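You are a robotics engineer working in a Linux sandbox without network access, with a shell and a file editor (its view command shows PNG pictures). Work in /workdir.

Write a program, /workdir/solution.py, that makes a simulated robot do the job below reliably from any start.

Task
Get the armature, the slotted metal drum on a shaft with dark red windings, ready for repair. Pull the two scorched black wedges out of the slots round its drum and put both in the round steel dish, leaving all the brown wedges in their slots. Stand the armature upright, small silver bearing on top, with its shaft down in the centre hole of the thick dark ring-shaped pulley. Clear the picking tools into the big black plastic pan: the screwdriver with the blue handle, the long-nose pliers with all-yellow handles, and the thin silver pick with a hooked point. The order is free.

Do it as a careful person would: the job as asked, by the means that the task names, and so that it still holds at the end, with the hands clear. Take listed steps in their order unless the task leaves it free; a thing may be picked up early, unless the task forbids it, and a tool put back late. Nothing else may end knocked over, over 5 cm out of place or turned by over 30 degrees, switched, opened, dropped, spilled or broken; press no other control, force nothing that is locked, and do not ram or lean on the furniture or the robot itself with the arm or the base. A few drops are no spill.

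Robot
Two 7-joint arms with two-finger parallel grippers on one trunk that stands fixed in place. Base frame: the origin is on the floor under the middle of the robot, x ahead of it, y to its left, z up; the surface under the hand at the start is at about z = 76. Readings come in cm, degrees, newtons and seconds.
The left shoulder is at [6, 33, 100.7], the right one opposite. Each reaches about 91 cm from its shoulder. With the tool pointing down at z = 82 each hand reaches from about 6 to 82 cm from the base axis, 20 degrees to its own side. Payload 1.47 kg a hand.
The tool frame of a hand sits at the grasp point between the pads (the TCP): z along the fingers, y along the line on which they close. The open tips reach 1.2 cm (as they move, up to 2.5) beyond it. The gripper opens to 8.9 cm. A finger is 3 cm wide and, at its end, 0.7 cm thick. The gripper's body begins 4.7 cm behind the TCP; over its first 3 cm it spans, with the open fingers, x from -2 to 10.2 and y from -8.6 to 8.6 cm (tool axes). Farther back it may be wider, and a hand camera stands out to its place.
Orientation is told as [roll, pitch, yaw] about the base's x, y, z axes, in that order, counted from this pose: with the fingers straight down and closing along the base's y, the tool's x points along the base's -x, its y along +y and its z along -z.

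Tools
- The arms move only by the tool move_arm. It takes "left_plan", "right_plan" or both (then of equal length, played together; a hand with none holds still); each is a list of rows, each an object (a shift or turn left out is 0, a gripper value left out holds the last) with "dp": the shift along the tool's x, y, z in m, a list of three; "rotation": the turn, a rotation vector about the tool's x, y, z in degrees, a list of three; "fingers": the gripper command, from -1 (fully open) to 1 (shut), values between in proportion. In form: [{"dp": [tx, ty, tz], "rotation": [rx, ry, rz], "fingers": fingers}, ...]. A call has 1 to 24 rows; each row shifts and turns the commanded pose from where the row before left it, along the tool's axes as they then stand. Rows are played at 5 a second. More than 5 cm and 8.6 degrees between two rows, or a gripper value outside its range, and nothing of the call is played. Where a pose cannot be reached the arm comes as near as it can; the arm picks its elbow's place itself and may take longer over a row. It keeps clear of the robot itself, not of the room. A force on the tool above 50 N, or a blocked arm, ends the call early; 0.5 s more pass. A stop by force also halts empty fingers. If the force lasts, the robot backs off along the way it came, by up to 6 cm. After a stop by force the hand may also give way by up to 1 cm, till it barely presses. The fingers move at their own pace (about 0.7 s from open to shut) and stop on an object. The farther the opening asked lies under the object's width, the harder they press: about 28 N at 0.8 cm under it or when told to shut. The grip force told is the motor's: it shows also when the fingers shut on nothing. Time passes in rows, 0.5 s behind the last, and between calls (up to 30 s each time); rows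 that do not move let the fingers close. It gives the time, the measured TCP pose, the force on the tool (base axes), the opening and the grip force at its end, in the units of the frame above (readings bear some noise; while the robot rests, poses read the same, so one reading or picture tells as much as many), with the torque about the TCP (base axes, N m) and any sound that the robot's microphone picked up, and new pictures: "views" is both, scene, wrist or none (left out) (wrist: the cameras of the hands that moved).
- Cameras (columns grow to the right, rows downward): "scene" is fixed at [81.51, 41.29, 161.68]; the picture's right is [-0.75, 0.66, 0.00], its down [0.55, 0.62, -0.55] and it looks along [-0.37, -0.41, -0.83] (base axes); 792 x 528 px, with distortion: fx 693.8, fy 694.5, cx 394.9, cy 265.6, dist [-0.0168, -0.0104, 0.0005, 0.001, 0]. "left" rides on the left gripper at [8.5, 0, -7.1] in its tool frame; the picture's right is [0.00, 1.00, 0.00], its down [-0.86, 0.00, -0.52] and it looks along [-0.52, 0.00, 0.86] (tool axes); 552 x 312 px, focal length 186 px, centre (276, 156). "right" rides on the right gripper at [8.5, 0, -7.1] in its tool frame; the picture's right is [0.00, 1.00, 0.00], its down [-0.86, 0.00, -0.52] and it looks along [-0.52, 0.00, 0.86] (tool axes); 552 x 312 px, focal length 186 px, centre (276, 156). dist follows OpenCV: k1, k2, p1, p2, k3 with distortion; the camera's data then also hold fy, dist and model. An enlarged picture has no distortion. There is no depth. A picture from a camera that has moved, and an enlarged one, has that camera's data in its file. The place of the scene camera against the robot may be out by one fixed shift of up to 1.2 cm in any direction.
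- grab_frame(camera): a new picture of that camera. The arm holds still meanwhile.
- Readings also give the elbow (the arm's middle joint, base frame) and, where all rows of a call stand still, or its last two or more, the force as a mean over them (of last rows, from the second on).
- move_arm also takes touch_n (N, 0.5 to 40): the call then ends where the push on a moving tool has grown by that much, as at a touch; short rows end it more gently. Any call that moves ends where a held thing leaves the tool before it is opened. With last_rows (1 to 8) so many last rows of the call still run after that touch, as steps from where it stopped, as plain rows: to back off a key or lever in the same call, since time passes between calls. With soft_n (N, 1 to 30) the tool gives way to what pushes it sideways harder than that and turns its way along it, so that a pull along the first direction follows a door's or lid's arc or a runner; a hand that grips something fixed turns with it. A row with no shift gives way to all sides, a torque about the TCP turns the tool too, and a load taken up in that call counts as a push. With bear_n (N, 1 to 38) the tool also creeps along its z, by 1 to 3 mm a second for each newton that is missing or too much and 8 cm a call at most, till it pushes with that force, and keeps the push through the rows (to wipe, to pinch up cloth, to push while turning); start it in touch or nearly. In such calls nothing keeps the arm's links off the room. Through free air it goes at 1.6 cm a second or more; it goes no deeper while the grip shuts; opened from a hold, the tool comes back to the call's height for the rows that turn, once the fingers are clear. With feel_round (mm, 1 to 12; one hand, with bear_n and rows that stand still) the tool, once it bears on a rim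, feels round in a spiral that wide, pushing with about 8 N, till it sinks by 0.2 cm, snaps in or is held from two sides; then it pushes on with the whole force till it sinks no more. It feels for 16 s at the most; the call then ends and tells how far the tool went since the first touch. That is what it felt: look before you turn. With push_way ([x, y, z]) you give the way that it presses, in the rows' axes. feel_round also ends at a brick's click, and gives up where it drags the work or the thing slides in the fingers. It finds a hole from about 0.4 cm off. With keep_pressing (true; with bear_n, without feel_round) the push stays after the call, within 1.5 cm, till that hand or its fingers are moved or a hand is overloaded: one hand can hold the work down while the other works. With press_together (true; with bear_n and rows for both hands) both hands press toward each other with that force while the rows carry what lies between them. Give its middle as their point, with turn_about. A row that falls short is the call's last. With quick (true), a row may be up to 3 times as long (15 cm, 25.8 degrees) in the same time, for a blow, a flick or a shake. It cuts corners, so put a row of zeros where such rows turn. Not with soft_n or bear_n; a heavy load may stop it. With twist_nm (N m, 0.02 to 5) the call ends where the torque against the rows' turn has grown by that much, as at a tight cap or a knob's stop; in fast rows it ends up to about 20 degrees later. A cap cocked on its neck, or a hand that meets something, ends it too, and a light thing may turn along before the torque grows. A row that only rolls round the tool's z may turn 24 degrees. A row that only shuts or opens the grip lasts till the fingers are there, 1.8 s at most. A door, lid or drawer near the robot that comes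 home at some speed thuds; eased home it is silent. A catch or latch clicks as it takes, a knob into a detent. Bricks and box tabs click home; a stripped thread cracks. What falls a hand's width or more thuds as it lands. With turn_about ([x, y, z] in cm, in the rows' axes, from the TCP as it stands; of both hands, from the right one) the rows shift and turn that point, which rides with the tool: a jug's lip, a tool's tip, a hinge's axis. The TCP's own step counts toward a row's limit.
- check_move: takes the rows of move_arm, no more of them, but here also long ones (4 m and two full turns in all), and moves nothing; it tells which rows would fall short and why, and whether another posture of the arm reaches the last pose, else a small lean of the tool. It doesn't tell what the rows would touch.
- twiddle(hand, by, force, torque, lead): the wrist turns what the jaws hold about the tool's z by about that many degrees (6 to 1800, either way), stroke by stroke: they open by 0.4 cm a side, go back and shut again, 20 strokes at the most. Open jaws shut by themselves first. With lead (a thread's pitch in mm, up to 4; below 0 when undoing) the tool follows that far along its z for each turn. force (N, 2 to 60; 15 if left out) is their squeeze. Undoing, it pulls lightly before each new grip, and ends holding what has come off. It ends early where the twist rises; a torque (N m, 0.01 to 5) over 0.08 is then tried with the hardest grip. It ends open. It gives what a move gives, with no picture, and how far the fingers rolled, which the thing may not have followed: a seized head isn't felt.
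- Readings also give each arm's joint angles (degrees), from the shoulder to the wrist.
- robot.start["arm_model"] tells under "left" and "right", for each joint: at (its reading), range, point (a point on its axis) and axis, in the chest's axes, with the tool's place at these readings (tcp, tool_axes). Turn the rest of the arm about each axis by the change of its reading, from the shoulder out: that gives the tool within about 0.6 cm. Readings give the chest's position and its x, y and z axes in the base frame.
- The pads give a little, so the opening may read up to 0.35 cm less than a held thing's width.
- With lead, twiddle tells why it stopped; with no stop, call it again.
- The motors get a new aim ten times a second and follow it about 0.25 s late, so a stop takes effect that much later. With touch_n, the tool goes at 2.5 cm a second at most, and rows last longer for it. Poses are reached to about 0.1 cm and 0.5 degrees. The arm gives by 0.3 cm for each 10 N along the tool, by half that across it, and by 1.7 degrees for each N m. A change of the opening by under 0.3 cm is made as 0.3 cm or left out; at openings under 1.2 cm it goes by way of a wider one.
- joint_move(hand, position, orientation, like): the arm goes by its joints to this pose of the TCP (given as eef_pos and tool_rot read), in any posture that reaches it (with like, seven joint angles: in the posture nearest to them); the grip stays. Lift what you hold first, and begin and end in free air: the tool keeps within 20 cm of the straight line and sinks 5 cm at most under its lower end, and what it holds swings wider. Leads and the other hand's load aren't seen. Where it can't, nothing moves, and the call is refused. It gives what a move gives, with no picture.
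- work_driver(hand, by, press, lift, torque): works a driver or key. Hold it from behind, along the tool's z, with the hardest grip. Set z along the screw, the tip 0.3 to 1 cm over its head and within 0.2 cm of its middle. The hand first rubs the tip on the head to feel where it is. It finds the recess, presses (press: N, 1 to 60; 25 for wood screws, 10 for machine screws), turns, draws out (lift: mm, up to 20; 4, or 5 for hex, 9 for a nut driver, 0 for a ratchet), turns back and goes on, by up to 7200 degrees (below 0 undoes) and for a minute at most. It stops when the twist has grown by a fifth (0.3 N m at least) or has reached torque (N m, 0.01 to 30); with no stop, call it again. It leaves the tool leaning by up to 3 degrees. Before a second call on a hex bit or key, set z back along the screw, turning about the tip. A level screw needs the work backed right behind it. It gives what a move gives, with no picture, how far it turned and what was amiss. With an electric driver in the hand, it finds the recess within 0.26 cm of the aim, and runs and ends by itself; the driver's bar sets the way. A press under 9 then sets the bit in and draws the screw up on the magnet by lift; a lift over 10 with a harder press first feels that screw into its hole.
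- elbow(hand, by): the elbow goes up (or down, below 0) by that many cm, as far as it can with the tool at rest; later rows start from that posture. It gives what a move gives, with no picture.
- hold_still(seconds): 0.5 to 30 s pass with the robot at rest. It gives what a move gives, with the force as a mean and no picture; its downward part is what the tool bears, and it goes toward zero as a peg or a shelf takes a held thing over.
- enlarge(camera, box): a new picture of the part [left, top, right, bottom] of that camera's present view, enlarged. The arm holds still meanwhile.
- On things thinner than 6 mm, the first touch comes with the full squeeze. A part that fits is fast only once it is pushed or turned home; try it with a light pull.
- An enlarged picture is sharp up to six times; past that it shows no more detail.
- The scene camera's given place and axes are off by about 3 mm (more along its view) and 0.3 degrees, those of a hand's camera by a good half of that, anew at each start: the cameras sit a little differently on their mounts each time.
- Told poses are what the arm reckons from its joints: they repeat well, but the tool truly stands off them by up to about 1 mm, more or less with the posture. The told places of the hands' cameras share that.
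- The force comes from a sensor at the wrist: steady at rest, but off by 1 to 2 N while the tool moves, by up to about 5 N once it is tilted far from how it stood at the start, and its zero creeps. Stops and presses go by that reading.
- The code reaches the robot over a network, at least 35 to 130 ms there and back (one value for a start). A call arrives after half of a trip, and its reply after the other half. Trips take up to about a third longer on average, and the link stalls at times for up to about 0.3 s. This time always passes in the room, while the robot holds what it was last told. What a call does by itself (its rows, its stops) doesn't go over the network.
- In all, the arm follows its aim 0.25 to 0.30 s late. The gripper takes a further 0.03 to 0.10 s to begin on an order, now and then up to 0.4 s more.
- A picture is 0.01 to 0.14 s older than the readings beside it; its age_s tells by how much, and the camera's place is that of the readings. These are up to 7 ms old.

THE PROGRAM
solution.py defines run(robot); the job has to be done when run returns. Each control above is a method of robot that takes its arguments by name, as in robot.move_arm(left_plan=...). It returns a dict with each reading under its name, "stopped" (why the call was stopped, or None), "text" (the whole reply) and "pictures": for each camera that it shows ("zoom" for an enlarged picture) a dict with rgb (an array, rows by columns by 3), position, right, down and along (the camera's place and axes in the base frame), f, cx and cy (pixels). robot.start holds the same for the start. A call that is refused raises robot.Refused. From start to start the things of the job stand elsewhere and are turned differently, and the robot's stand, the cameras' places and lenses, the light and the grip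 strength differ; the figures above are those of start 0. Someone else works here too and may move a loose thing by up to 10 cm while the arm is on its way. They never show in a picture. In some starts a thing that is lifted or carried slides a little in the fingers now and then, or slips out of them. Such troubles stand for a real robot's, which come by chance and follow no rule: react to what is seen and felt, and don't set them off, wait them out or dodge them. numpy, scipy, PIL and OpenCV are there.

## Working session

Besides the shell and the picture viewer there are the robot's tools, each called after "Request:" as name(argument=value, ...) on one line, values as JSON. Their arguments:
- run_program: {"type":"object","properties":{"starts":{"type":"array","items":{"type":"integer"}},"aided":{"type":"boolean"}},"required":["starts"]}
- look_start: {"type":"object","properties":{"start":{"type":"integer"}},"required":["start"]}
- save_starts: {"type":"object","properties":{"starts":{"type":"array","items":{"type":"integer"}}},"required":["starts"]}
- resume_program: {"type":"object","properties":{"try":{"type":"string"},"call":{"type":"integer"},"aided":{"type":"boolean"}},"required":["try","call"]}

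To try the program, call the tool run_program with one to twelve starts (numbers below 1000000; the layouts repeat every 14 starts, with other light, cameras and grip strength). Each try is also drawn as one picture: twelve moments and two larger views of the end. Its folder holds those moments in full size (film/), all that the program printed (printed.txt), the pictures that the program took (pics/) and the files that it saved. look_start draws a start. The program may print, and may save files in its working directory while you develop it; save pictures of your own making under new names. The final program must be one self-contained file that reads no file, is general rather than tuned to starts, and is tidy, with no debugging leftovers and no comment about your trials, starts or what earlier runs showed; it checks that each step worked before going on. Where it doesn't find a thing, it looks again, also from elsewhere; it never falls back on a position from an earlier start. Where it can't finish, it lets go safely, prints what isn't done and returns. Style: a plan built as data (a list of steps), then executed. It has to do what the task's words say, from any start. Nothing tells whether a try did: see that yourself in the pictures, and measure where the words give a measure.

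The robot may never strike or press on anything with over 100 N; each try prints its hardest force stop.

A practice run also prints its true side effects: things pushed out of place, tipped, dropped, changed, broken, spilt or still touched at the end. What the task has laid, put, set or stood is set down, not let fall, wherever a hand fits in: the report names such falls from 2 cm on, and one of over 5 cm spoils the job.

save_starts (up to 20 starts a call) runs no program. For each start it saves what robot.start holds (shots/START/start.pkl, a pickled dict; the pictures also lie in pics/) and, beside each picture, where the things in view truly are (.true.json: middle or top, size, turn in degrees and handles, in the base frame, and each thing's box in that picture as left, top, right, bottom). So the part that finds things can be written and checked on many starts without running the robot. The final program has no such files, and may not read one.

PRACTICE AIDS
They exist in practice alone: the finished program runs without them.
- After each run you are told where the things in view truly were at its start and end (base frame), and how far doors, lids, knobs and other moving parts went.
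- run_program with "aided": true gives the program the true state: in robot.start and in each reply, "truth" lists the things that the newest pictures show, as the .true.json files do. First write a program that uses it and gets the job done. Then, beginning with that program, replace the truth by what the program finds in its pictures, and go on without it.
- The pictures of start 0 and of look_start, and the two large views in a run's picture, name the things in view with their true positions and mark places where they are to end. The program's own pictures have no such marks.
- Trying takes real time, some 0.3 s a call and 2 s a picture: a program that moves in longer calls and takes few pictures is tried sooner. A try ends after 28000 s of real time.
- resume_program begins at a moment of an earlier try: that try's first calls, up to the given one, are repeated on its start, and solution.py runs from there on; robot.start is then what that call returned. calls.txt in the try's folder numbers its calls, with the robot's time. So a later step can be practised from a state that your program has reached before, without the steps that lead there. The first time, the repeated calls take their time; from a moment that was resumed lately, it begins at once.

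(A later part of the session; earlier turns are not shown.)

```bash
cd /workdir; ls; wc -l src/*.py; cat build.sh; ls runs | tail -20
```

```text
build.sh
dev
pics
runs
shots
solution.py
src
start0
  127 src/a_geom.py
  120 src/b_kin.py
  159 src/c_rig.py
  279 src/d_vision.py
  165 src/e_armature.py
  195 src/f_routes.py
  245 src/g_eyes.py
  313 src/h_job.py
   39 src/i_plan.py
 1642 total
#!/bin/sh
# ./build.sh        -> final program;  ./build.sh dev [extra.py] -> with the probe
cd /workdir; cat src/[a-z]_*.py > solution.py
[ "$1" = dev ] && cat dev/probe.py $2 >> solution.py
python3 -c "import ast;ast.parse(open('solution.py').read())" && wc -l solution.py
005_start0
006_start0
007_start0
008_start1
008_start10
008_start11
008_start12
008_start13
008_start16
008_start3
008_start5
009_start0
009_start10
010_start0
011_start0
012_start0
012_start10
012_start3
012_start5
wset.pkl
```

```bash
cd /workdir; cat src/a_geom.py src/b_kin.py src/c_rig.py
```

```text
import itertools
from collections import Counter, namedtuple

import cv2
import numpy as np
from scipy.optimize import least_squares
from scipy.spatial.transform import Rotation

# Lengths are in cm, angles in degrees unless a name says otherwise, forces in N.

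UP = np.array([0.0, 0.0, 1.0])
SIDE = {"left": 1.0, "right": -1.0}
OTHER = {"left": "right", "right": "left"}

Pose = namedtuple("Pose", "p R")


class Setback(Exception):
    """A step did not go as meant; it may be tried again."""


class OutOfReach(Setback):
    """Neither arm has a way to make the move."""


class Lost(Setback):
    """A thing is not to be found."""


# --------------------------------------------------------------------------- geometry

def unit(v):
    v = np.asarray(v, float)
    return v / np.linalg.norm(v, axis=-1, keepdims=True)


def heading(azimuth):
    a = np.radians(azimuth)
    return np.array([np.cos(a), np.sin(a), 0.0])


def azimuth_of(v):
    return np.degrees(np.arctan2(v[1], v[0]))


def wrap(angle, period=360.0):
    return (angle + period / 2) % period - period / 2


def at_height(p, z):
    return np.array([p[0], p[1], z], float)


def flat_distance(a, b):
    return float(np.hypot(a[0] - b[0], a[1] - b[1]))


def turn(axis, angle):
    return cv2.Rodrigues(unit(axis) * np.radians(angle))[0]


def turn_between(Ra, Rb):
    """Rotation vector, in degrees about the axes of Ra, that leads from Ra to Rb."""
    return np.degrees(Rotation.from_matrix(Ra.T @ Rb).as_rotvec())


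def distance(a, b):
    """How far apart two poses are, with ten degrees counting as a centimetre."""
    return np.linalg.norm(a.p - b.p) + np.linalg.norm(turn_between(a.R, b.R)) / 10


def frame(z, x):
    """Axes whose third is z and whose first lies as near to x as it can."""
    z = unit(z)
    x = unit(x - z * np.dot(x, z))
    return np.column_stack([x, np.cross(z, x), z])


def leaning(azimuth, tilt):
    """Tool axes: fingers down, tipped by tilt toward azimuth, with the camera on that side."""
    t = np.radians(tilt)
    return frame(heading(azimuth) * np.sin(t) - UP * np.cos(t), heading(azimuth) * np.cos(t) + UP * np.sin(t))


def rolled(R):
    """The same grasp with the camera on the other side."""
    return R * [-1.0, -1.0, 1.0]


def shifted(pose, by):
    return Pose(pose.p + by, pose.R)


def raised(pose, z):
    return Pose(at_height(pose.p, max(z, pose.p[2])), pose.R)


def backed(pose, distance):
    return shifted(pose, -distance * pose.R[:, 2])


def subdivide(start, poses, step, swing):
    """The way from start through poses, cut into pieces of at most step cm and swing degrees."""
    pieces = []
    for goal in poses:
        spin = turn_between(start.R, goal.R)
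        n = int(np.ceil(max(np.linalg.norm(goal.p - start.p) / step, np.linalg.norm(spin) / swing, 1e-6)))
        for f in np.arange(1, n + 1) / n:
            pieces.append(Pose(start.p + f * (goal.p - start.p), start.R @ cv2.Rodrigues(np.radians(f * spin))[0]))
        start = goal
    return pieces


def swung(pose, pivot, yaw, to):
    """Poses that turn the tool by yaw about the upright through pivot while that point travels to `to`."""
    n = int(np.ceil(abs(yaw) / 30 + 1e-6))
    poses = []
    for f in np.arange(1, n + 1) / n:
        Q = turn(UP, f * yaw)
        poses.append(Pose(pivot + f * (to - pivot) + Q @ (pose.p - pivot), Q @ pose.R))
    return poses


def both_ways(yaw):
    """The turns to the left and to the right that come to this yaw, without the needlessly long."""
    return [y for y in (wrap(yaw), wrap(yaw) - 360 * np.sign(wrap(yaw))) if abs(y) < 290][:1 + (wrap(yaw) != 0)]


# --------------------------------------------------------------------------- kinematics

TOOL_DOWN = np.diag([-1.0, 1.0, -1.0])
CAMERA_IN_TOOL = np.array([8.5, 0.0, -7.1])
CAMERA_LEAN = 31.2
FULL_OPENING = 8.88
ARM_SPAN = 64.3
UNREACHABLE = 1000.0


def tip_reach(opening):
    """How far the finger tips stand beyond the TCP at this opening."""
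    return float(np.interp(opening, [3.1, 4.45, 6.64, 8.03, 8.88], [2.5, 2.4, 1.98, 1.58, 1.25]))


class Arm:
    """Kinematics of one arm. Postures are rows of seven joint angles in radians, many at a time."""

    def __init__(self, start, hand):
        model = start["arm_model"][hand]
        chest, origin = np.array(start["chest axes"]).T, np.array(start["chest position"])
        self.side = SIDE[hand]
        self.zero = np.radians(model["at"])
        self.low, self.high = np.radians(model["range"]).T
        self.points = np.array(model["point"]) @ chest.T + origin
        self.axes = unit(model["axis"]) @ chest.T
        self.skew = np.array([np.cross(np.eye(3), axis) for axis in self.axes])
        self.tcp = chest @ model["tcp"] + origin
        self.tool = Rotation.from_matrix(chest @ np.array(model["tool_axes"]).T).as_matrix()
        self.shoulder = self.points[0]

    def forward(self, q):
        """TCP, tool axes, joint points and joint axes."""
        R, t = np.tile(np.eye(3), (len(q), 1, 1)), np.zeros((len(q), 3))
        points, axes = np.empty((len(q), 7, 3)), np.empty((len(q), 7, 3))
        for i, K in enumerate(self.skew):
            points[:, i], axes[:, i] = R @ self.points[i] + t, R @ self.axes[i]
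            d = (q[:, i] - self.zero[i])[:, None, None]
            R = R @ (np.eye(3) + np.sin(d) * K + (1 - np.cos(d)) * (K @ K))
            t = points[:, i] - R @ self.points[i]
        return R @ self.tcp + t, R @ self.tool, points, axes

    def solve(self, q, pose, rounds):
        """Move the postures toward the pose by the least joint motion; also gives what is left to go."""
        for k in range(rounds + 1):
            tcp, R, points, axes = self.forward(q)
            spin = Rotation.from_matrix(pose.R @ R.transpose(0, 2, 1)).as_rotvec()
            error = np.hstack([pose.p - tcp, 20 * spin])
            miss = np.linalg.norm(error, axis=1)
            if k == rounds:
                return q, miss, points
            Jt = np.concatenate([np.cross(axes, tcp[:, None] - points), 20 * axes], axis=2)
            damped = Jt.transpose(0, 2, 1) @ Jt + (1 + miss)[:, None, None] * np.eye(6)
            dq = (Jt @ np.linalg.solve(damped, error[..., None]))[..., 0]
            dq *= 0.4 / np.maximum(np.abs(dq).max(axis=1, keepdims=True), 0.4)
            q = np.clip(q + dq, self.low, self.high)

    def strain(self, q, points):
        """How awkward postures are: joints near their stops, a stretched arm, a low or inward elbow."""
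        degrees = np.degrees(q)
        room = np.degrees(np.minimum(q - self.low, self.high - q))
        elbow = points[:, 3]
        return ((np.maximum(0, 18 - room) ** 2).sum(axis=1) / 12
                + np.maximum(0, 55 - degrees[:, 3]) ** 2 / 25
                + np.maximum(0, 108 - elbow[:, 2]) ** 2 / 5
                + np.maximum(0, 14 - self.side * elbow[:, 1]) ** 2 / 5
                + np.maximum(0, np.abs(degrees[:, 2]) - 35) / 12)

    def follow(self, q, poses, limit):
        """The worst strain that postures at poses[0] come to on straight ways through the other poses."""
        cost = np.zeros(len(q))
        for pose in [poses[0]] + subdivide(poses[0], poses[1:], 3.0, 7.0):
            after, miss, points = self.solve(q, pose, 2)
            whirl = np.maximum(0, np.degrees(np.abs(after - q).max(axis=1)) - 14)
            cost = np.maximum(cost, self.strain(after, points) + whirl + UNREACHABLE * (miss > 0.5))
            q = after
            if cost.min() >= limit:
                break
        return cost

    def postures(self, pose):
        """A spread of elbow-up postures that reach the pose."""
        bearing = -self.side * azimuth_of(pose.p - self.shoulder)
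        wrists = [(0, 50), (80, 50), (-80, 50), (0, -30), (100, -40), (-100, -40)]
        seeds = [[bearing - 0.7 * swivel, 25, swivel, 100, roll, bend, spin]
                 for swivel in (-65, -30, 0, 35) for roll, bend in wrists for spin in (-120, 0, 120)]
        q, miss, points = self.solve(np.radians(seeds), pose, 30)
        q = q[(miss < 0.2) & (self.strain(q, points) < 40)]
        return q[np.unique(np.round(q / 0.35), axis=0, return_index=True)[1]]

    def overreach(self, poses):
        """By how much the wrist would have to go beyond the stretched arm."""
        flange_to_tcp = np.linalg.norm(np.dot(self.tcp - self.points[5], self.tool[:, 2]))
        offset = np.linalg.norm(np.cross(self.tcp - self.points[5], self.tool[:, 2]))
        worst = 0.0
        for p, R in poses:
            x, y, z = (p - flange_to_tcp * R[:, 2] - self.shoulder) @ R
            worst = max(worst, np.hypot(z, np.hypot(x, y) - offset))
        return worst - ARM_SPAN

    def drawn_in(self, pose, margin=3.0):
        """The pose, moved toward the shoulder as far as it takes to bring it well within reach."""
        inward = unit((self.shoulder - pose.p) * [1, 1, 0])
        for _ in range(25):
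            if self.overreach([pose]) < -margin:
                break
            pose = shifted(pose, inward)
        return pose

    def balls(self, q):
        """Centres (postures, n, 3) and radii of balls that enclose the arm and its hand."""
        tcp, R, points, _ = self.forward(q)
        elbow, wrist = points[:, 3], points[:, 5]
        links = [elbow + f * (self.shoulder - elbow) for f in (0.5, 0.25)]
        links += [elbow + f * (wrist - elbow) for f in (0, 0.25, 0.5, 0.75, 1)]
        hand = [(0, 0, -27), (0, 0, -18), (0, 0, -10), (8.5, 0, -7), (0, 5, -4), (0, -5, -4), (0, 0, 0)]
        centres = np.stack(links + [tcp + R @ offset for offset in hand], axis=1)
        return centres, np.array([7.0] * 7 + [6.5, 6.5, 7.0, 3.5, 4.0, 4.0, 3.0])


# --------------------------------------------------------------------------- moving the robot

TABLE = 76.0
CLUTTER_TOP = TABLE + 14.0      # nothing within reach on the bench stands taller
CRUISE = TABLE + 23.0           # TCP height at which a hand may swing about freely

HARDEST_ROUTE = 45.0

Route = namedtuple("Route", "hand poses cost detail", defaults=(0.0, None))


class Rig:
    """The robot, with its latest readings and with moves in the base frame."""

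    def __init__(self, robot):
        self.robot = robot
        self.now = robot.start
        self.arms = {hand: Arm(robot.start, hand) for hand in SIDE}
        self.homes = {hand: self.posture(hand)[0] for hand in SIDE}

    def pose(self, hand):
        R = Rotation.from_euler("xyz", self.now[hand + "_tool_rot"], degrees=True).as_matrix()
        return Pose(np.array(self.now[hand + "_eef_pos"], float), R @ TOOL_DOWN)

    def posture(self, hand):
        return np.radians([self.now[hand + "_joint angles"]])

    def opening(self, hand):
        return self.now[hand + "_grip_width"]

    def force(self, hand):
        return np.array(self.now[hand + "_ft_force"], float)

    def call(self, control, **arguments):
        try:
            return getattr(self.robot, control)(**arguments)
        except self.robot.Refused as refusal:
            raise Setback(f"{control} was refused: {refusal}") from None

    def play(self, hand, rows, **options):
        self.now = self.call("move_arm", **{hand + "_plan": rows}, **options)
        return self.now["stopped"]

    def slide(self, hand, poses, step=4.0, swing=8.0, **options):
        """Go straight from pose to pose; gives the reason if the way was cut short."""
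        here, rows = self.pose(hand), []
        for pose in subdivide(here, poses, step, swing):
            rows.append({"dp": ((pose.p - here.p) @ here.R / 100).tolist(),
                         "rotation": turn_between(here.R, pose.R).tolist()})
            here = pose
        for first in range(0, len(rows), 24):
            stopped = self.play(hand, rows[first:first + 24], **options)
            if stopped:
                return stopped
        return None

    def is_gripping(self, hand):
        return self.now[hand + "_finger_force"] > 5

    def is_at(self, hand, pose, within=0.6, turned=3.0):
        here = self.pose(hand)
        return np.linalg.norm(here.p - pose.p) < within and np.linalg.norm(turn_between(here.R, pose.R)) < turned

    def move(self, hand, poses, **options):
        """Like slide, but the last pose has to be reached."""
        stopped = self.slide(hand, poses, **options)
        if not stopped and not self.is_at(hand, poses[-1]):
            stopped = self.slide(hand, poses[-1:], **options)
        if stopped or not self.is_at(hand, poses[-1]):
            raise Setback(f"the {hand} hand did not arrive: {stopped or 'out of reach'}")

    def set_opening(self, hand, opening, **options):
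        row = {"fingers": float(np.clip(1 - 2 * opening / FULL_OPENING, -1, 1))}
        if abs(self.opening(hand) - opening) > 0.1:
            self.play(hand, [row, row], **options)
        return self.opening(hand)

    def rest(self, hand):
        """The steady force on a hand."""
        self.now = self.call("hold_still", seconds=0.5)
        return self.force(hand)

    def best(self, routes):
        """The easiest of the routes, and the posture to begin it in."""
        found, lowest, postures = None, HARDEST_ROUTE, {}
        for route in sorted(routes, key=lambda route: route.cost):
            arm, first = self.arms[route.hand], route.poses[0]
            if route.cost >= lowest - 1 or arm.overreach(route.poses) > 0:
                continue
            key = (route.hand, first.p.tobytes(), first.R.tobytes())
            q = postures[key] = postures[key] if key in postures else arm.postures(first)
            if len(q):
                change = np.abs(q - self.posture(route.hand)).max(axis=1)
                cost = route.cost + 0.3 * change + arm.follow(q, route.poses, lowest - route.cost)
                if cost.min() < lowest:
                    found, lowest = (route, q[cost.argmin()]), cost.min()
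        if found is None:
            raise OutOfReach("no way within reach")
        return found

    def clearance(self, hand, q):
        """The least room that postures leave to the clutter and to the other arm."""
        centres, radii = self.arms[hand].balls(q)
        others, other_radii = self.arms[OTHER[hand]].balls(self.posture(OTHER[hand]))
        gaps = np.linalg.norm(centres[:, :, None] - others[0], axis=3) - radii[:, None] - other_radii
        return min(gaps.min(), (centres[..., 2] - radii).min() - CLUTTER_TOP)

    def swing_to(self, hand, q):
        """Go by the joints to a posture, through another posture if the direct way is not clear."""
        arm, fractions = self.arms[hand], np.linspace(0, 1, 16)[:, None]
        halfway = [(self.posture(hand)[0] + q) / 2 - np.radians([0, lift, 0, 0, 0, 0, 0]) for lift in (15, 35)]
        for way in [[q], [halfway[0], q], [halfway[1], q], [self.homes[hand], q]]:
            start = self.posture(hand)[0]
            legs = [a + fractions * (b - a) for a, b in zip([start] + way, way)]
            if self.clearance(hand, np.vstack(legs)) < min(0.0, self.clearance(hand, np.array([start, q])) - 0.5):
                continue
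            try:
                for goal in way:
                    tcp, R = (value[0] for value in arm.forward(goal[None])[:2])
                    angles = Rotation.from_matrix(R @ TOOL_DOWN).as_euler("xyz", degrees=True)
                    self.now = self.call("joint_move", hand=hand, position=tcp.tolist(),
                                         orientation=angles.tolist(), like=np.degrees(goal).tolist())
                return
            except Setback:
                continue
        self.slide(hand, [Pose(arm.forward(self.homes[hand][None])[0][0], self.pose(hand).R)])
        raise Setback(f"no clear way for the {hand} arm")

    def over(self, hand, pose):
        """A pose at cruising height from which the hand can come down to this one."""
        return self.arms[hand].drawn_in(raised(pose, CRUISE))

    def rise(self, hand):
        here = self.pose(hand)
        if here.p[2] < CRUISE - 1:
            self.slide(hand, [self.over(hand, here)])

    def begin(self, routes):
        """Choose among the routes and bring its empty hand to the first pose, in a posture fit for the rest."""
        route, q = self.best(routes)
        self.rise(route.hand)
        self.swing_to(route.hand, q)
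        self.move(route.hand, route.poses[:1])
        return route

    def make_room(self, route):
        """Park the other hand, unless it is well away from the route."""
        other = OTHER[route.hand]
        y = [pose.p[1] for pose in route.poses + [self.pose(route.hand)]]
        if min(SIDE[other] * (self.pose(other).p[1] - np.array(y))) < 45:
            self.park(other)

    def park(self, hand):
        """Take an empty hand out of the way, to its own side."""
        pose = Pose(np.array([22.0, 62.0 * SIDE[hand], CRUISE + 8]), leaning(60 * SIDE[hand], 0))
        if not self.is_at(hand, pose):
            self.begin([Route(hand, [pose])])
```

```bash
cd /workdir; cat src/d_vision.py src/e_armature.py
```

```text
# --------------------------------------------------------------------------- pictures

BENCH = (16.0, 95.0, 60.0)      # the part of it that the arms can work on: nearest x, farthest x, half width


def ramp(value, zero, one):
    return np.clip((value - zero) / (one - zero), 0.0, 1.0)


def blurred(image, sigma):
    return cv2.GaussianBlur(image, (0, 0), sigma) if sigma > 0.25 else image


def look_up(image, spots):
    """The values of an image at spots given as column + 1j * row."""
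    columns, rows = spots.real.astype(np.float32), spots.imag.astype(np.float32)
    return cv2.remap(np.ascontiguousarray(image, np.float32), columns, rows, cv2.INTER_LINEAR)


class View:
    """A picture with its camera. Screens are convex clouds of points that hide the scene behind them."""

    def __init__(self, picture, screens=()):
        self.rgb = picture["rgb"].astype(np.float32)
        self.eye = np.array(picture["position"], float)
        self.axes = np.array([picture["right"], picture["down"], picture["along"]], float)
        self.focal = np.array([picture["f"], picture.get("fy", picture["f"])])
        self.centre = np.array([picture["cx"], picture["cy"]])
        self.distortion = picture.get("dist", (0.0,) * 5)
        self.clear = np.ones(self.rgb.shape[:2], np.float32)
        for cloud in screens:
            if self.depth(cloud).min() > 1:
                corners = np.clip(self.project(cloud), -2e4, 2e4).astype(np.int32)
                cv2.fillConvexPoly(self.clear, cv2.convexHull(corners), 0.0)

    def depth(self, points):
        return (points - self.eye) @ self.axes[2]

    def project(self, points):
        local = (points - self.eye) @ self.axes.T
        x, y = np.moveaxis(local[..., :2] / np.maximum(local[..., 2:], 1e-3), -1, 0)
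        k1, k2, p1, p2, k3 = self.distortion
        r2 = np.minimum(x * x + y * y, 1.0)
        gain = 1 + r2 * (k1 + r2 * (k2 + r2 * k3))
        bent = [x * gain + 2 * p1 * x * y + p2 * (r2 + 2 * x * x), y * gain + p1 * (r2 + 2 * y * y) + 2 * p2 * x * y]
        return np.stack(bent, axis=-1) * self.focal + self.centre

    def features(self, points, scale):
        """Edges and colours on a grid of points that has `scale` points to the cm, and where they are in sight."""
        pixels = np.clip(self.project(points) - 0.5, -9, 9999).astype(np.float32)
        clear = cv2.remap(self.clear, pixels, None, cv2.INTER_NEAREST)
        clear = cv2.erode(clear, np.ones((5, 5), np.uint8))
        if not clear.any():
            return {name: 0 * clear for name in FEATURES}, clear
        fineness = self.focal[0] / np.median(self.depth(points[clear > 0])) / scale
        rgb = cv2.remap(blurred(self.rgb, 0.4 * fineness), pixels, None, cv2.INTER_LINEAR, borderMode=cv2.BORDER_REPLICATE)
        r, g, b = np.moveaxis(np.log(blurred(rgb, 0.6) + 8), -1, 0)
        light, warm, sallow = (r + g + b) / 3, r - g, g - b
        width = np.hypot(1.0, 0.8 / fineness)
        steps = [(cv2.Sobel(c, -1, 1, 0) + 1j * cv2.Sobel(c, -1, 0, 1)) * width / 3 for c in (light, warm, sallow)]
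        edges = sum(s * s for s in steps) / (sum(np.abs(s) ** 2 for s in steps) + 0.13 ** 2)
        bright = np.percentile(light[clear > 0], 75)
        colour = np.dstack([light - 2, 2 * warm + 2, 2 * sallow + 2])
        odd = colour - cv2.medianBlur(np.clip(colour * 60, 0, 255).astype(np.uint8), 2 * int(1.6 * scale) + 1) / np.float32(60)
        return {
            "edges": edges,
            "light": light,
            "red": warm - sallow,
            "blue": ramp(warm, -0.1, -0.45) * ramp(sallow, -0.05, -0.25),
            "yellow": ramp(sallow - warm, 0.0, 0.2) * ramp(sallow, 0.2, 0.35) * ramp(warm, -0.15, 0.0),
            "wine": ramp(warm - sallow, 0.27, 0.5) * ramp(warm, 0.25, 0.45) * ramp(light - bright, -0.1, -0.4),
            "slender": ramp(np.linalg.norm(odd, axis=2), 0.12, 0.36),
            "sooty": ramp(np.linalg.norm(odd, axis=2), 0.2, 0.6) * ramp(odd[..., 0], -0.1, -0.35) * ramp(warm, 0.5, 0.35),
            "grey": ramp(warm + sallow, 0.42, 0.28),
            "black": ramp(light - bright, -0.25, -0.7) * ramp(np.abs(warm - 0.1), 0.45, 0.25),
        }, clear


FEATURES = ("edges", "light", "red", "blue", "yellow", "wine", "slender", "sooty", "grey", "black")


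class Patch:
    """What some views show, laid on a square of a plane. Each spot is taken from the views that face it best."""

    def __init__(self, views, plane, half, scale):
        self.plane, self.scale, self.middle = plane, scale, int(half * scale)
        ticks = np.arange(-self.middle, self.middle + 1) / scale
        points = plane.p + ticks[None, :, None] * plane.R[:, 0] + ticks[:, None, None] * plane.R[:, 1]
        sums, total = dict.fromkeys(FEATURES, 0.0), 0.0
        for view in views:
            features, clear = view.features(points, scale)
            weight = clear * (0.1 + np.abs(unit(view.eye - points) @ plane.R[:, 2])).astype(np.float32) ** 10
            total = total + weight
            sums = {name: sums[name] + weight * features[name] for name in FEATURES}
        self.points, self.clear = points, (total > 0).astype(np.float32)
        self.maps = {name: sums[name] / np.where(total > 0, total, 1) for name in FEATURES}

    def within(self, score, radius):
        """The smoothed map of scores, struck out beyond radius from the middle and off the bench."""
        x, y, _ = np.moveaxis(self.points, -1, 0)
        near = np.linalg.norm(self.points - self.plane.p, axis=-1) <= radius
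        return np.where(near & (x > BENCH[0]) & (x < BENCH[1]) & (np.abs(y) < BENCH[2]), blurred(score, 0.7), -1.0)


# --------------------------------------------------------------------------- flat things

def arc(radius, start=0, end=180, centre=(0, 0)):
    angles = np.radians(np.linspace(start, end, 2 + int(abs(end - start) / 6)))
    return list(centre + radius * np.column_stack([np.cos(angles), np.sin(angles)]))


# Outlines from above, one half of each, with x along the thing. The body has the colour; lines are further edges.
# The height is that of the outline; a thing looks the same again after period; detail is how finely it is drawn.
# A tell is two boxes (x, x, y, y) and by how much more the colour must cover the first, as drawn or mirrored.
Shape = namedtuple("Shape", "height period detail colour body lines tells", defaults=([], []))
SHAPES = {
    "screwdriver": Shape(
        TABLE + 1.7, 360, 1.0, "blue",
        body=[(0, 0), (0, 0.7), (-0.7, 1), (-1.6, 0.87), (-3.2, 1.1), (-5.5, 1.3), (-7, 1.15), (-7.85, 0.6), (-7.85, 0)],
        lines=[[(0.2, 0.25), (7, 0.25)]]),
    "pliers": Shape(
        TABLE + 1.1, 360, 1.0, "yellow",
        body=[(-2, 0.55), (-1.65, 1.5), (-2.7, 1.8), (-4.5, 2), (-6.2, 2.1), (-8.3, 1.75), (-8.3, 0.78), (-6.2, 1.1),
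              (-2.7, 0.77), (-2, 0.55)],
        lines=[[(3.8, 0.15), (0.8, 0.75), (0, 0.92), (-0.7, 0.8), (-1.65, 1.35)]]),
    "pick": Shape(
        TABLE + 0.9, 360, 1.3, "slender",
        body=[(-3.2, 0), (-3.2, 0.16), (0, 0.16), (0, 0.43), (4.9, 0.43), (4.9, 0)],
        lines=[[(-0.1, 0.16), (-2.8, 0.16)]],
        tells=[((0.6, 4.3, -1, 1), (-2.6, -0.6, -1, 1), 0.12),             # the handle is thicker than the stem
               ((0.6, 4.3, -0.3, 0.3), (5.6, 6.6, -0.3, 0.3), 0.4),        # it ends here
               ((0.6, 4.3, -0.3, 0.3), (0.6, 4.3, 0.75, 1.2), 0.5),        # and is no thicker
               ((-2.6, -0.6, -0.12, 0.12), (-5, -4.2, -0.2, 0.2), 0.25),   # the stem ends there
               ((-4, -2.9, 0.45, 0.95), (-4, -2.9, -0.95, -0.45), 0.09)]),  # in a hook to one side
    "wedge": Shape(TABLE + 0.5, 180, 1.0, "sooty", body=[(1, 0), (1, 0.2), (-1, 0.2), (-1, 0)]),
    "pulley": Shape(TABLE + 4.1, 0, 1.3, None, body=arc(5.2), lines=[arc(r) for r in (1.75, 2.3, 2.95, 3.25, 4.0)]),
    "dish": Shape(TABLE + 4.2, 0, 0.7, "grey", body=arc(7.4)),
    "pan": Shape(
        TABLE + 5.8, 180, 0.5, "black",
        body=[(11, 0)] + arc(2.6, 0, 90, (8.4, 5.4)) + arc(2.6, 90, 180, (-8.4, 5.4)) + [(-11, 0)]),
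}
SURE_OF_SHAPE = 0.55

Sighting = namedtuple("Sighting", "score pose")


def traced(lines, scale):
    """Points, as complex numbers, every half grid step along the lines and their mirror images, and their ways."""
    points, ways = [], []
    for line in lines:
        corners = np.array(line, float) @ [1, 1j]
        for a, b in zip(corners, corners[1:]):
            n = int(np.ceil(abs(b - a) * 2 * scale))
            if n:
                points.append(a + (b - a) * (np.arange(n) + 0.5) / n)
                ways.append(np.full(n, (b - a) / abs(b - a) * np.sqrt(abs(b - a) / n)))
    points, ways = np.concatenate(points), np.concatenate(ways)
    return np.concatenate([points, points.conj()]), np.concatenate([ways, ways.conj()])


def extent(name):
    return float(np.abs(traced([SHAPES[name].body] + SHAPES[name].lines, 1)[0]).max())


def stencils(shape, yaw, scale):
    """Correlation kernels of a shape: edge ways, edge weights, and body against its surroundings."""
    spin = np.exp(1j * np.radians(yaw))
    points, ways = traced([shape.body] + shape.lines, scale)
    length = np.sum(np.abs(ways) ** 2)
    spots = points * spin * scale
    rim = max(2, int(round(0.09 * np.abs(points).max() * scale)))
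    half = int(np.abs(spots).max()) + 2 * rim + 2
    cells = np.round(spots.imag).astype(int) + half, np.round(spots.real).astype(int) + half
    across, weights = np.zeros((2 * half + 1,) * 2, np.complex64), np.zeros((2 * half + 1,) * 2, np.float32)
    np.add.at(across, cells, -(ways * spin) ** 2 / length)
    np.add.at(weights, cells, np.abs(ways) ** 2 / length)
    body, corners = np.zeros(weights.shape, np.uint8), np.array(shape.body, float) @ [1, 1j]
    for outline in (corners, corners.conj()):
        outline = outline * spin * scale + half * (1 + 1j)
        cv2.fillPoly(body, [np.round(16 * np.column_stack([outline.real, outline.imag])).astype(np.int32)], 1, shift=4)
    grown = [cv2.dilate(body, cv2.getStructuringElement(cv2.MORPH_ELLIPSE, (2 * k + 1,) * 2)) for k in (1, 1 + rim)]
    inside, around = cv2.erode(body, np.ones((2, 2), np.uint8)), grown[1] - grown[0]
    return across, weights, (inside / max(1, inside.sum())).astype(np.float32), (around / around.sum()).astype(np.float32)


def correlate(image, kernel):
    return cv2.filter2D(np.ascontiguousarray(image, np.float32), -1, np.ascontiguousarray(kernel), borderType=cv2.BORDER_CONSTANT)


def match(shape, patch, yaws):
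    """For each spot of the patch, how well the shape fits there at best, and at which yaw."""
    best, best_yaw = np.full(patch.clear.shape, -1.0), np.zeros(patch.clear.shape)
    edges = patch.maps["edges"]
    for yaw in yaws:
        across, weights, inside, around = stencils(shape, yaw, patch.scale)
        score = correlate(edges.real, across.real) + correlate(edges.imag, across.imag)
        score /= np.maximum(correlate(patch.clear, weights), 0.7)
        if shape.colour:
            share = [correlate(patch.maps[shape.colour], k) / np.maximum(correlate(patch.clear, k), 0.6) for k in (inside, around)]
            score = (score + share[0] - share[1]) / 2
        best_yaw[score > best] = yaw
        best = np.maximum(best, score)
    return best, best_yaw


def peaks(score, apart, count):
    """(column, row) of the highest peaks of a map, highest first."""
    score, found = score.copy(), []
    for _ in range(count):
        found.append(cv2.minMaxLoc(score)[3])
        cv2.circle(score, found[-1], int(apart), -1.0, -1)
    return found


def level(point, z):
    return Pose(at_height(point, z), np.eye(3))


def spot_flat(name, views, centre, radius, count):
    """The likeliest places of a flat thing within about radius of centre."""
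    shape, size = SHAPES[name], extent(name)
    patch = Patch(views, level(centre, shape.height), radius + size, 4.5 * shape.detail)
    score, yaws = match(shape, patch, np.arange(0, shape.period or 1, min(15.0, 45 / size / shape.detail)))
    return [Sighting(score[row, column], Pose(patch.points[row, column], turn(UP, yaws[row, column])))
            for column, row in peaks(patch.within(score, radius), max(1.2, 0.6 * size) * patch.scale, count)]


def tell_margins(shape, views, pose):
    """By how much a thing that lies at the pose passes each tell of the shape."""
    patch = Patch(views, pose, max(np.abs(tell[:2]).max() for tell in shape.tells) + 1, 24)

    def cover(x0, x1, y0, y1, mirror):
        box = np.linspace(x0, x1, 24) + 1j * mirror * np.linspace(y0, y1, 24)[:, None]
        spots = box * patch.scale + patch.middle * (1 + 1j)
        return look_up(patch.maps[shape.colour], spots).mean() if look_up(patch.clear, spots).mean() > 0.7 else np.nan

    return [np.nan_to_num([cover(*more, mirror) - cover(*less, mirror) for mirror in (1, -1)]).max() - least
            for more, less, least in shape.tells]


def measure_flat(name, views, guess):
    """The pose of a flat thing that lies about at guess."""
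    shape, size = SHAPES[name], extent(name)
    patch = Patch(views, level(guess.p, shape.height), 1.3 * size + 2, 9 * shape.detail)
    steps = np.arange(-5, 6) * 12 / size / shape.detail if shape.period else np.zeros(1)
    scores, yaws = match(shape, patch, azimuth_of(guess.R[:, 0]) + steps)
    column, row = peaks(patch.within(scores, 0.4 + 0.1 * size), 1, 1)[0]
    score, pose = scores[row, column], Pose(patch.points[row, column], turn(UP, yaws[row, column]))
    if shape.tells:
        score -= 0.17 * ramp(np.array(tell_margins(shape, views, pose)), 0, -0.1).sum()
    return Sighting(score, pose)


def spot_wedges(view, centre, radius, in_dish):
    """Small black bars that lie by themselves within radius of centre, at its height. In the dish, two may touch."""
    patch = Patch([view], Pose(centre, np.eye(3)), radius + 2, 24)
    _, labels, stats, _ = cv2.connectedComponentsWithStats((patch.maps["sooty"] > 0.5).astype(np.uint8))
    found = []
    for label in np.flatnonzero(stats[1:, cv2.CC_STAT_AREA] > 0.2 * patch.scale ** 2) + 1:
        blob = labels == label
        points = patch.points[blob]
        variances, axes = np.linalg.eigh(np.cov(points[:, :2].T))
        width, length = np.sqrt(12 * np.abs(variances))
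        pose = Pose(points.mean(axis=0), turn(UP, azimuth_of(axes[:, 1])))
        if flat_distance(pose.p, centre) > radius or not 1.7 < length < 4.4:
            continue
        is_bar = length < 2.3 and width < 0.6 and len(points) > 0.85 * length * width * patch.scale ** 2
        gap = cv2.distanceTransform((~blob).astype(np.uint8), cv2.DIST_L2, 3) / patch.scale
        around = (gap > 0.2) & (gap < 0.7)
        if in_dish:
            found += [Sighting(1.0, pose)] * (1 if is_bar else 2 * (len(points) < 1.9 * patch.scale ** 2))
        elif is_bar and patch.clear[around].all() and patch.maps["grey"][around].mean() < 0.6:
            found.append(Sighting(1 - 1.3 * patch.maps["slender"][around].mean() - abs(length - 2) / 2, pose))
    return best_first(found)


def best_first(sightings):
    return sorted(sightings, key=lambda sighting: -sighting.score)

# --------------------------------------------------------------------------- the armature in pictures

DRUM_RADIUS, DRUM_TOP = 3.8, 0.95
ARMATURE = {    # a stack of cylinders: from and to along the axis, counted from the middle toward the bearing; radius
    "long shaft": (-5.5, -2.2, 0.5),
    "lower windings": (-2.1, -1.2, 3.05),
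    "drum": (-1.2, DRUM_TOP, DRUM_RADIUS),
    "upper windings": (DRUM_TOP, 1.8, 3.05),
    "commutator": (1.8, 3.7, 1.33),
    "bearing": (4.0, 4.7, 1.1),
    "short shaft": (3.7, 5.5, 0.5),
}
SEATED = SHAPES["pulley"].height + 2.2      # height of the armature's middle when it stands in the pulley
LYING = TABLE + 4.2
RESTING_TILTS = (53, 90, 127)               # on an edge of the drum and an end of the shaft, or on the drum alone


def stands(armature):
    return armature.R[2, 2] > np.cos(np.radians(14))


def on_cylinder(radius, s, angles):
    radius, s, angles = np.broadcast_arrays(radius, s, angles)
    return np.stack([radius * np.cos(angles), radius * np.sin(angles), s], axis=-1).reshape(-1, 3)


def unhidden(points, eye):
    """Which points, given in the armature's axes like the eye, are not behind a part of it."""
    low, high, radius = np.array(list(ARMATURE.values())).T
    ray = eye - points
    ends = (np.array([low + 0.03, high - 0.03])[:, None] - points[:, 2:]) / np.where(ray[:, 2:], ray[:, 2:], 1e-9)
    enter, leave = np.maximum(ends.min(axis=0), 0), np.minimum(ends.max(axis=0), 1)
    nearest = -np.sum(points[:, :2] * ray[:, :2], axis=1) / np.sum(ray[:, :2] ** 2, axis=1)
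    t = np.clip(nearest[:, None], enter, leave)
    distance = np.linalg.norm(points[:, None, :2] + t[..., None] * ray[:, None, :2], axis=2)
    return ~((enter < leave) & (distance < radius - 0.03)).any(axis=1)


def armature_marks(pose, eye):
    """Offsets from the middle of what the eye sees: edge points and their ways, windings, and bare metal."""
    R = frame(pose.R[:, 2], eye - pose.p + 1e-6)
    eye = (eye - pose.p) @ R
    edges, ways = [], []
    for name, (low, high, radius) in ARMATURE.items():
        if "windings" in name:
            continue
        angles = np.linspace(0, 2 * np.pi, int(10 + 14 * radius), endpoint=False)
        for s in (low, high) if name in ("drum", "bearing") else (max(low, high, key=abs),):
            edges.append(on_cylinder(radius, s, angles))
            ways.append(on_cylinder(1, 0, angles + np.pi / 2))
        if eye[0] > 1.2 * radius:
            flanks = np.arccos(radius / eye[0]) * np.array([-1, 1])
            edges.append(on_cylinder(radius, np.arange(low + 0.15, high, 0.25)[:, None], flanks))
            ways.append(np.tile(UP, (len(edges[-1]), 1)))
    edges, ways = np.vstack(edges), np.vstack(ways)
    angles = np.linspace(0, 2 * np.pi, 30, endpoint=False)
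    windings = np.vstack([on_cylinder(r, s, angles) for r, s in ((2.1, 1.8), (2.8, 1.8), (3.05, 1.35), (3.05, -1.7), (2.4, -2.1))])
    metal = np.vstack([on_cylinder(r, s, angles) for r, s in ((3.8, 0.5), (3.8, -0.7), (3.55, 0.95), (3.55, -1.2), (1.1, 4.4))])
    seen = unhidden(edges, eye)
    return [marks @ R.T for marks in (edges[seen], ways[seen], windings[unhidden(windings, eye)], metal[unhidden(metal, eye)])]


class Portrait(Patch):
    """A patch that faces the camera, on which points in space can be looked up."""

    def __init__(self, view, centre, half, scale):
        super().__init__([view], Pose(centre, frame(centre - view.eye, view.axes[0])), half, scale)
        self.eye = view.eye

    def spots(self, points):
        """Column + 1j * row."""
        local = (points - self.eye) @ self.plane.R
        return (local[..., 0] + 1j * local[..., 1]) / local[..., 2] * np.linalg.norm(self.plane.p - self.eye) * self.scale + self.middle * (1 + 1j)

    def read(self, image, points):
        return look_up(image, self.spots(points))

    def share(self, colour, points):
        """How much of each row of points has this colour."""
        return self.read(self.maps[colour], points).sum(axis=1) / np.maximum(self.read(self.clear, points).sum(axis=1), 0.5 * points.shape[1])

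    def edginess(self, edges, points, ways):
        """How well edges run along the ways through each row of points."""
        way = self.spots(points + 0.05 * ways) - self.spots(points)
        across = -way ** 2 / np.maximum(np.abs(way) ** 2, 1e-9)
        agreement = self.read(edges.real, points) * across.real + self.read(edges.imag, points) * across.imag
        return agreement.sum(axis=1) / np.maximum(self.read(self.clear, points).sum(axis=1), 0.6 * points.shape[1])


def settle(portrait, guess, give, stages):
    """Shift and tip a guess of the armature till it fits. It is held to its height and tilt as loosely as give."""
    random, pose = np.random.default_rng(0), guess
    for blur, spread, rounds in stages:
        edges = portrait.maps["edges"]
        edges = blurred(edges.real.copy(), blur * portrait.scale) + 1j * blurred(edges.imag.copy(), blur * portrait.scale)
        points, ways, windings, metal = armature_marks(pose, portrait.eye)
        mean, spreads = np.zeros(6), spread * np.array([1, 1, min(1.0, give), 0.13, 0.13, 0.13])
        for _ in range(rounds):
            trials = mean + spreads * random.normal(size=(100, 6))
            trials[0] = mean
            spins = Rotation.from_rotvec(np.cross(pose.R[:, 2], trials[:, 3:])).as_matrix().transpose(0, 2, 1)
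            places = (pose.p + trials[:, :3])[:, None]
            scores = (0.65 * portrait.edginess(edges, places + points @ spins, ways @ spins)
                      + 0.35 * (portrait.share("wine", places + windings @ spins) - portrait.share("wine", places + metal @ spins)))
            tilts = np.arccos(np.clip((pose.R[:, 2] @ spins)[:, 2], -1, 1)) - np.arccos(np.clip(guess.R[2, 2], -1, 1))
            scores -= 0.01 * np.log1p(((places[:, 0, 2] - guess.p[2]) ** 2 + (8 * tilts) ** 2) / give ** 2)
            elite = trials[np.argsort(-scores)[:12]]
            mean, spreads = elite.mean(axis=0), 0.4 * spreads + 0.6 * elite.std(axis=0)
        spin = Rotation.from_rotvec(np.cross(pose.R[:, 2], mean[3:])).as_matrix()
        pose = Pose(pose.p + mean[:3], spin @ pose.R)
    return Sighting(scores.max(), pose)


def measure_armature(view, guess, give=0.3):
    """The pose of the armature, which is about at guess."""
    return settle(Portrait(view, guess.p, 9, 14), guess, give, [(0.2, 0.5, 5), (0.08, 0.25, 6), (0.04, 0.1, 6)])


def spot_windings(views, centre, radius, count):
    """The likeliest places of the dark red windings within about radius of centre."""
    patch = Patch(views, level(centre, LYING + 1.5), radius + 3, 4)
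    wine = blurred(patch.maps["wine"], 1.5 * patch.scale)
    return [Sighting(wine[row, column], level(patch.points[row, column], LYING + 1.5))
            for column, row in peaks(patch.within(wine, radius), 6 * patch.scale, count)]


def pose_armature(view, windings):
    """The pose of an armature whose windings are seen at this point, in whichever way it rests."""
    portrait, sight, found = Portrait(view, windings, 11, 7), windings - view.eye, []
    rests = [(SEATED, 0, 0)] + [(LYING, tilt, yaw) for tilt in RESTING_TILTS for yaw in range(0, 360, 20)]
    for height, tilt, yaw in rests:
        R = turn(UP, yaw) @ turn([0, 1, 0], tilt)
        offset = armature_marks(Pose(windings, R), view.eye)[2].mean(axis=0)
        middle = windings + sight * (height + offset[2] - windings[2]) / sight[2] - offset
        found.append(settle(portrait, Pose(middle, R), 0.3, [(0.2, 0.7, 3)]))
    return best_first(measure_armature(view, sighting.pose) for sighting in best_first(found)[:4])[0]


def wedge_signs(view, armature):
    """Directions from the axis to the slots that face the camera, and how clearly a wedge sticks out of each.

    A scorched wedge shows as an even, colourless bar against the red windings or the bright end of the drum."""
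    R = frame(armature.R[:, 2], view.eye - armature.p)
    portrait = Portrait(view, armature.p + R @ [3, 0, 1], 4, 36)
    angles = np.radians(np.arange(-52, 52.5))

    def bars(radius, low, high, aside=0.0):
        """Lightness and redness along lines parallel to the axis, one for each angle."""
        points = armature.p + on_cylinder(radius, np.linspace(low, high, 12), angles[:, None]).reshape(-1, 12, 3) @ R.T
        points += np.reshape(aside, (-1, 1, 1)) * unit(np.cross(R[:, 2], view.eye - points))
        return np.array([portrait.read(portrait.maps[name], points) for name in ("light", "red")])

    flank = bars(DRUM_RADIUS, -0.8, 0.6)
    groove = np.minimum(np.roll(flank[0], 5, axis=0), np.roll(flank[0], -5, axis=0)).mean(axis=1) - flank[0].mean(axis=1)
    slots = [k for k in range(5, len(angles) - 5) if groove[k] >= max(0.15, groove[max(5, k - 9):min(k + 10, len(angles) - 5)].max())]
    steel, windings = np.median(flank[1]), np.median(bars(2.6, 1.8, 1.8)[1])
    half_width = 0.1 * np.abs(np.cos(1.15 * angles)) + 0.22 * np.abs(np.sin(1.15 * angles))
    light, red = np.mean([bars(3.5, 1.45, 2.25, k * half_width) for k in (-0.4, 0, 0.4)], axis=0)
    plain = (ramp((red - steel) / max(0.2, windings - steel), 0.7, 0.35)
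             * ramp(np.abs(light - np.median(light, axis=1, keepdims=True)), 0.35, 0.15))
    beside = [bars(3.5, 1.45, 2.25, k * (half_width + 0.14)) for k in (-1, 1)]
    signs = np.min([(plain * ramp(np.maximum((other[0] - light) / 0.5, (other[1] - red) / 0.25), 0, 1)).mean(axis=1)
                    for other in beside], axis=0)
    return on_cylinder(1, 0, angles[slots]) @ R.T, np.array([signs[k - 3:k + 4].max() for k in slots])
```

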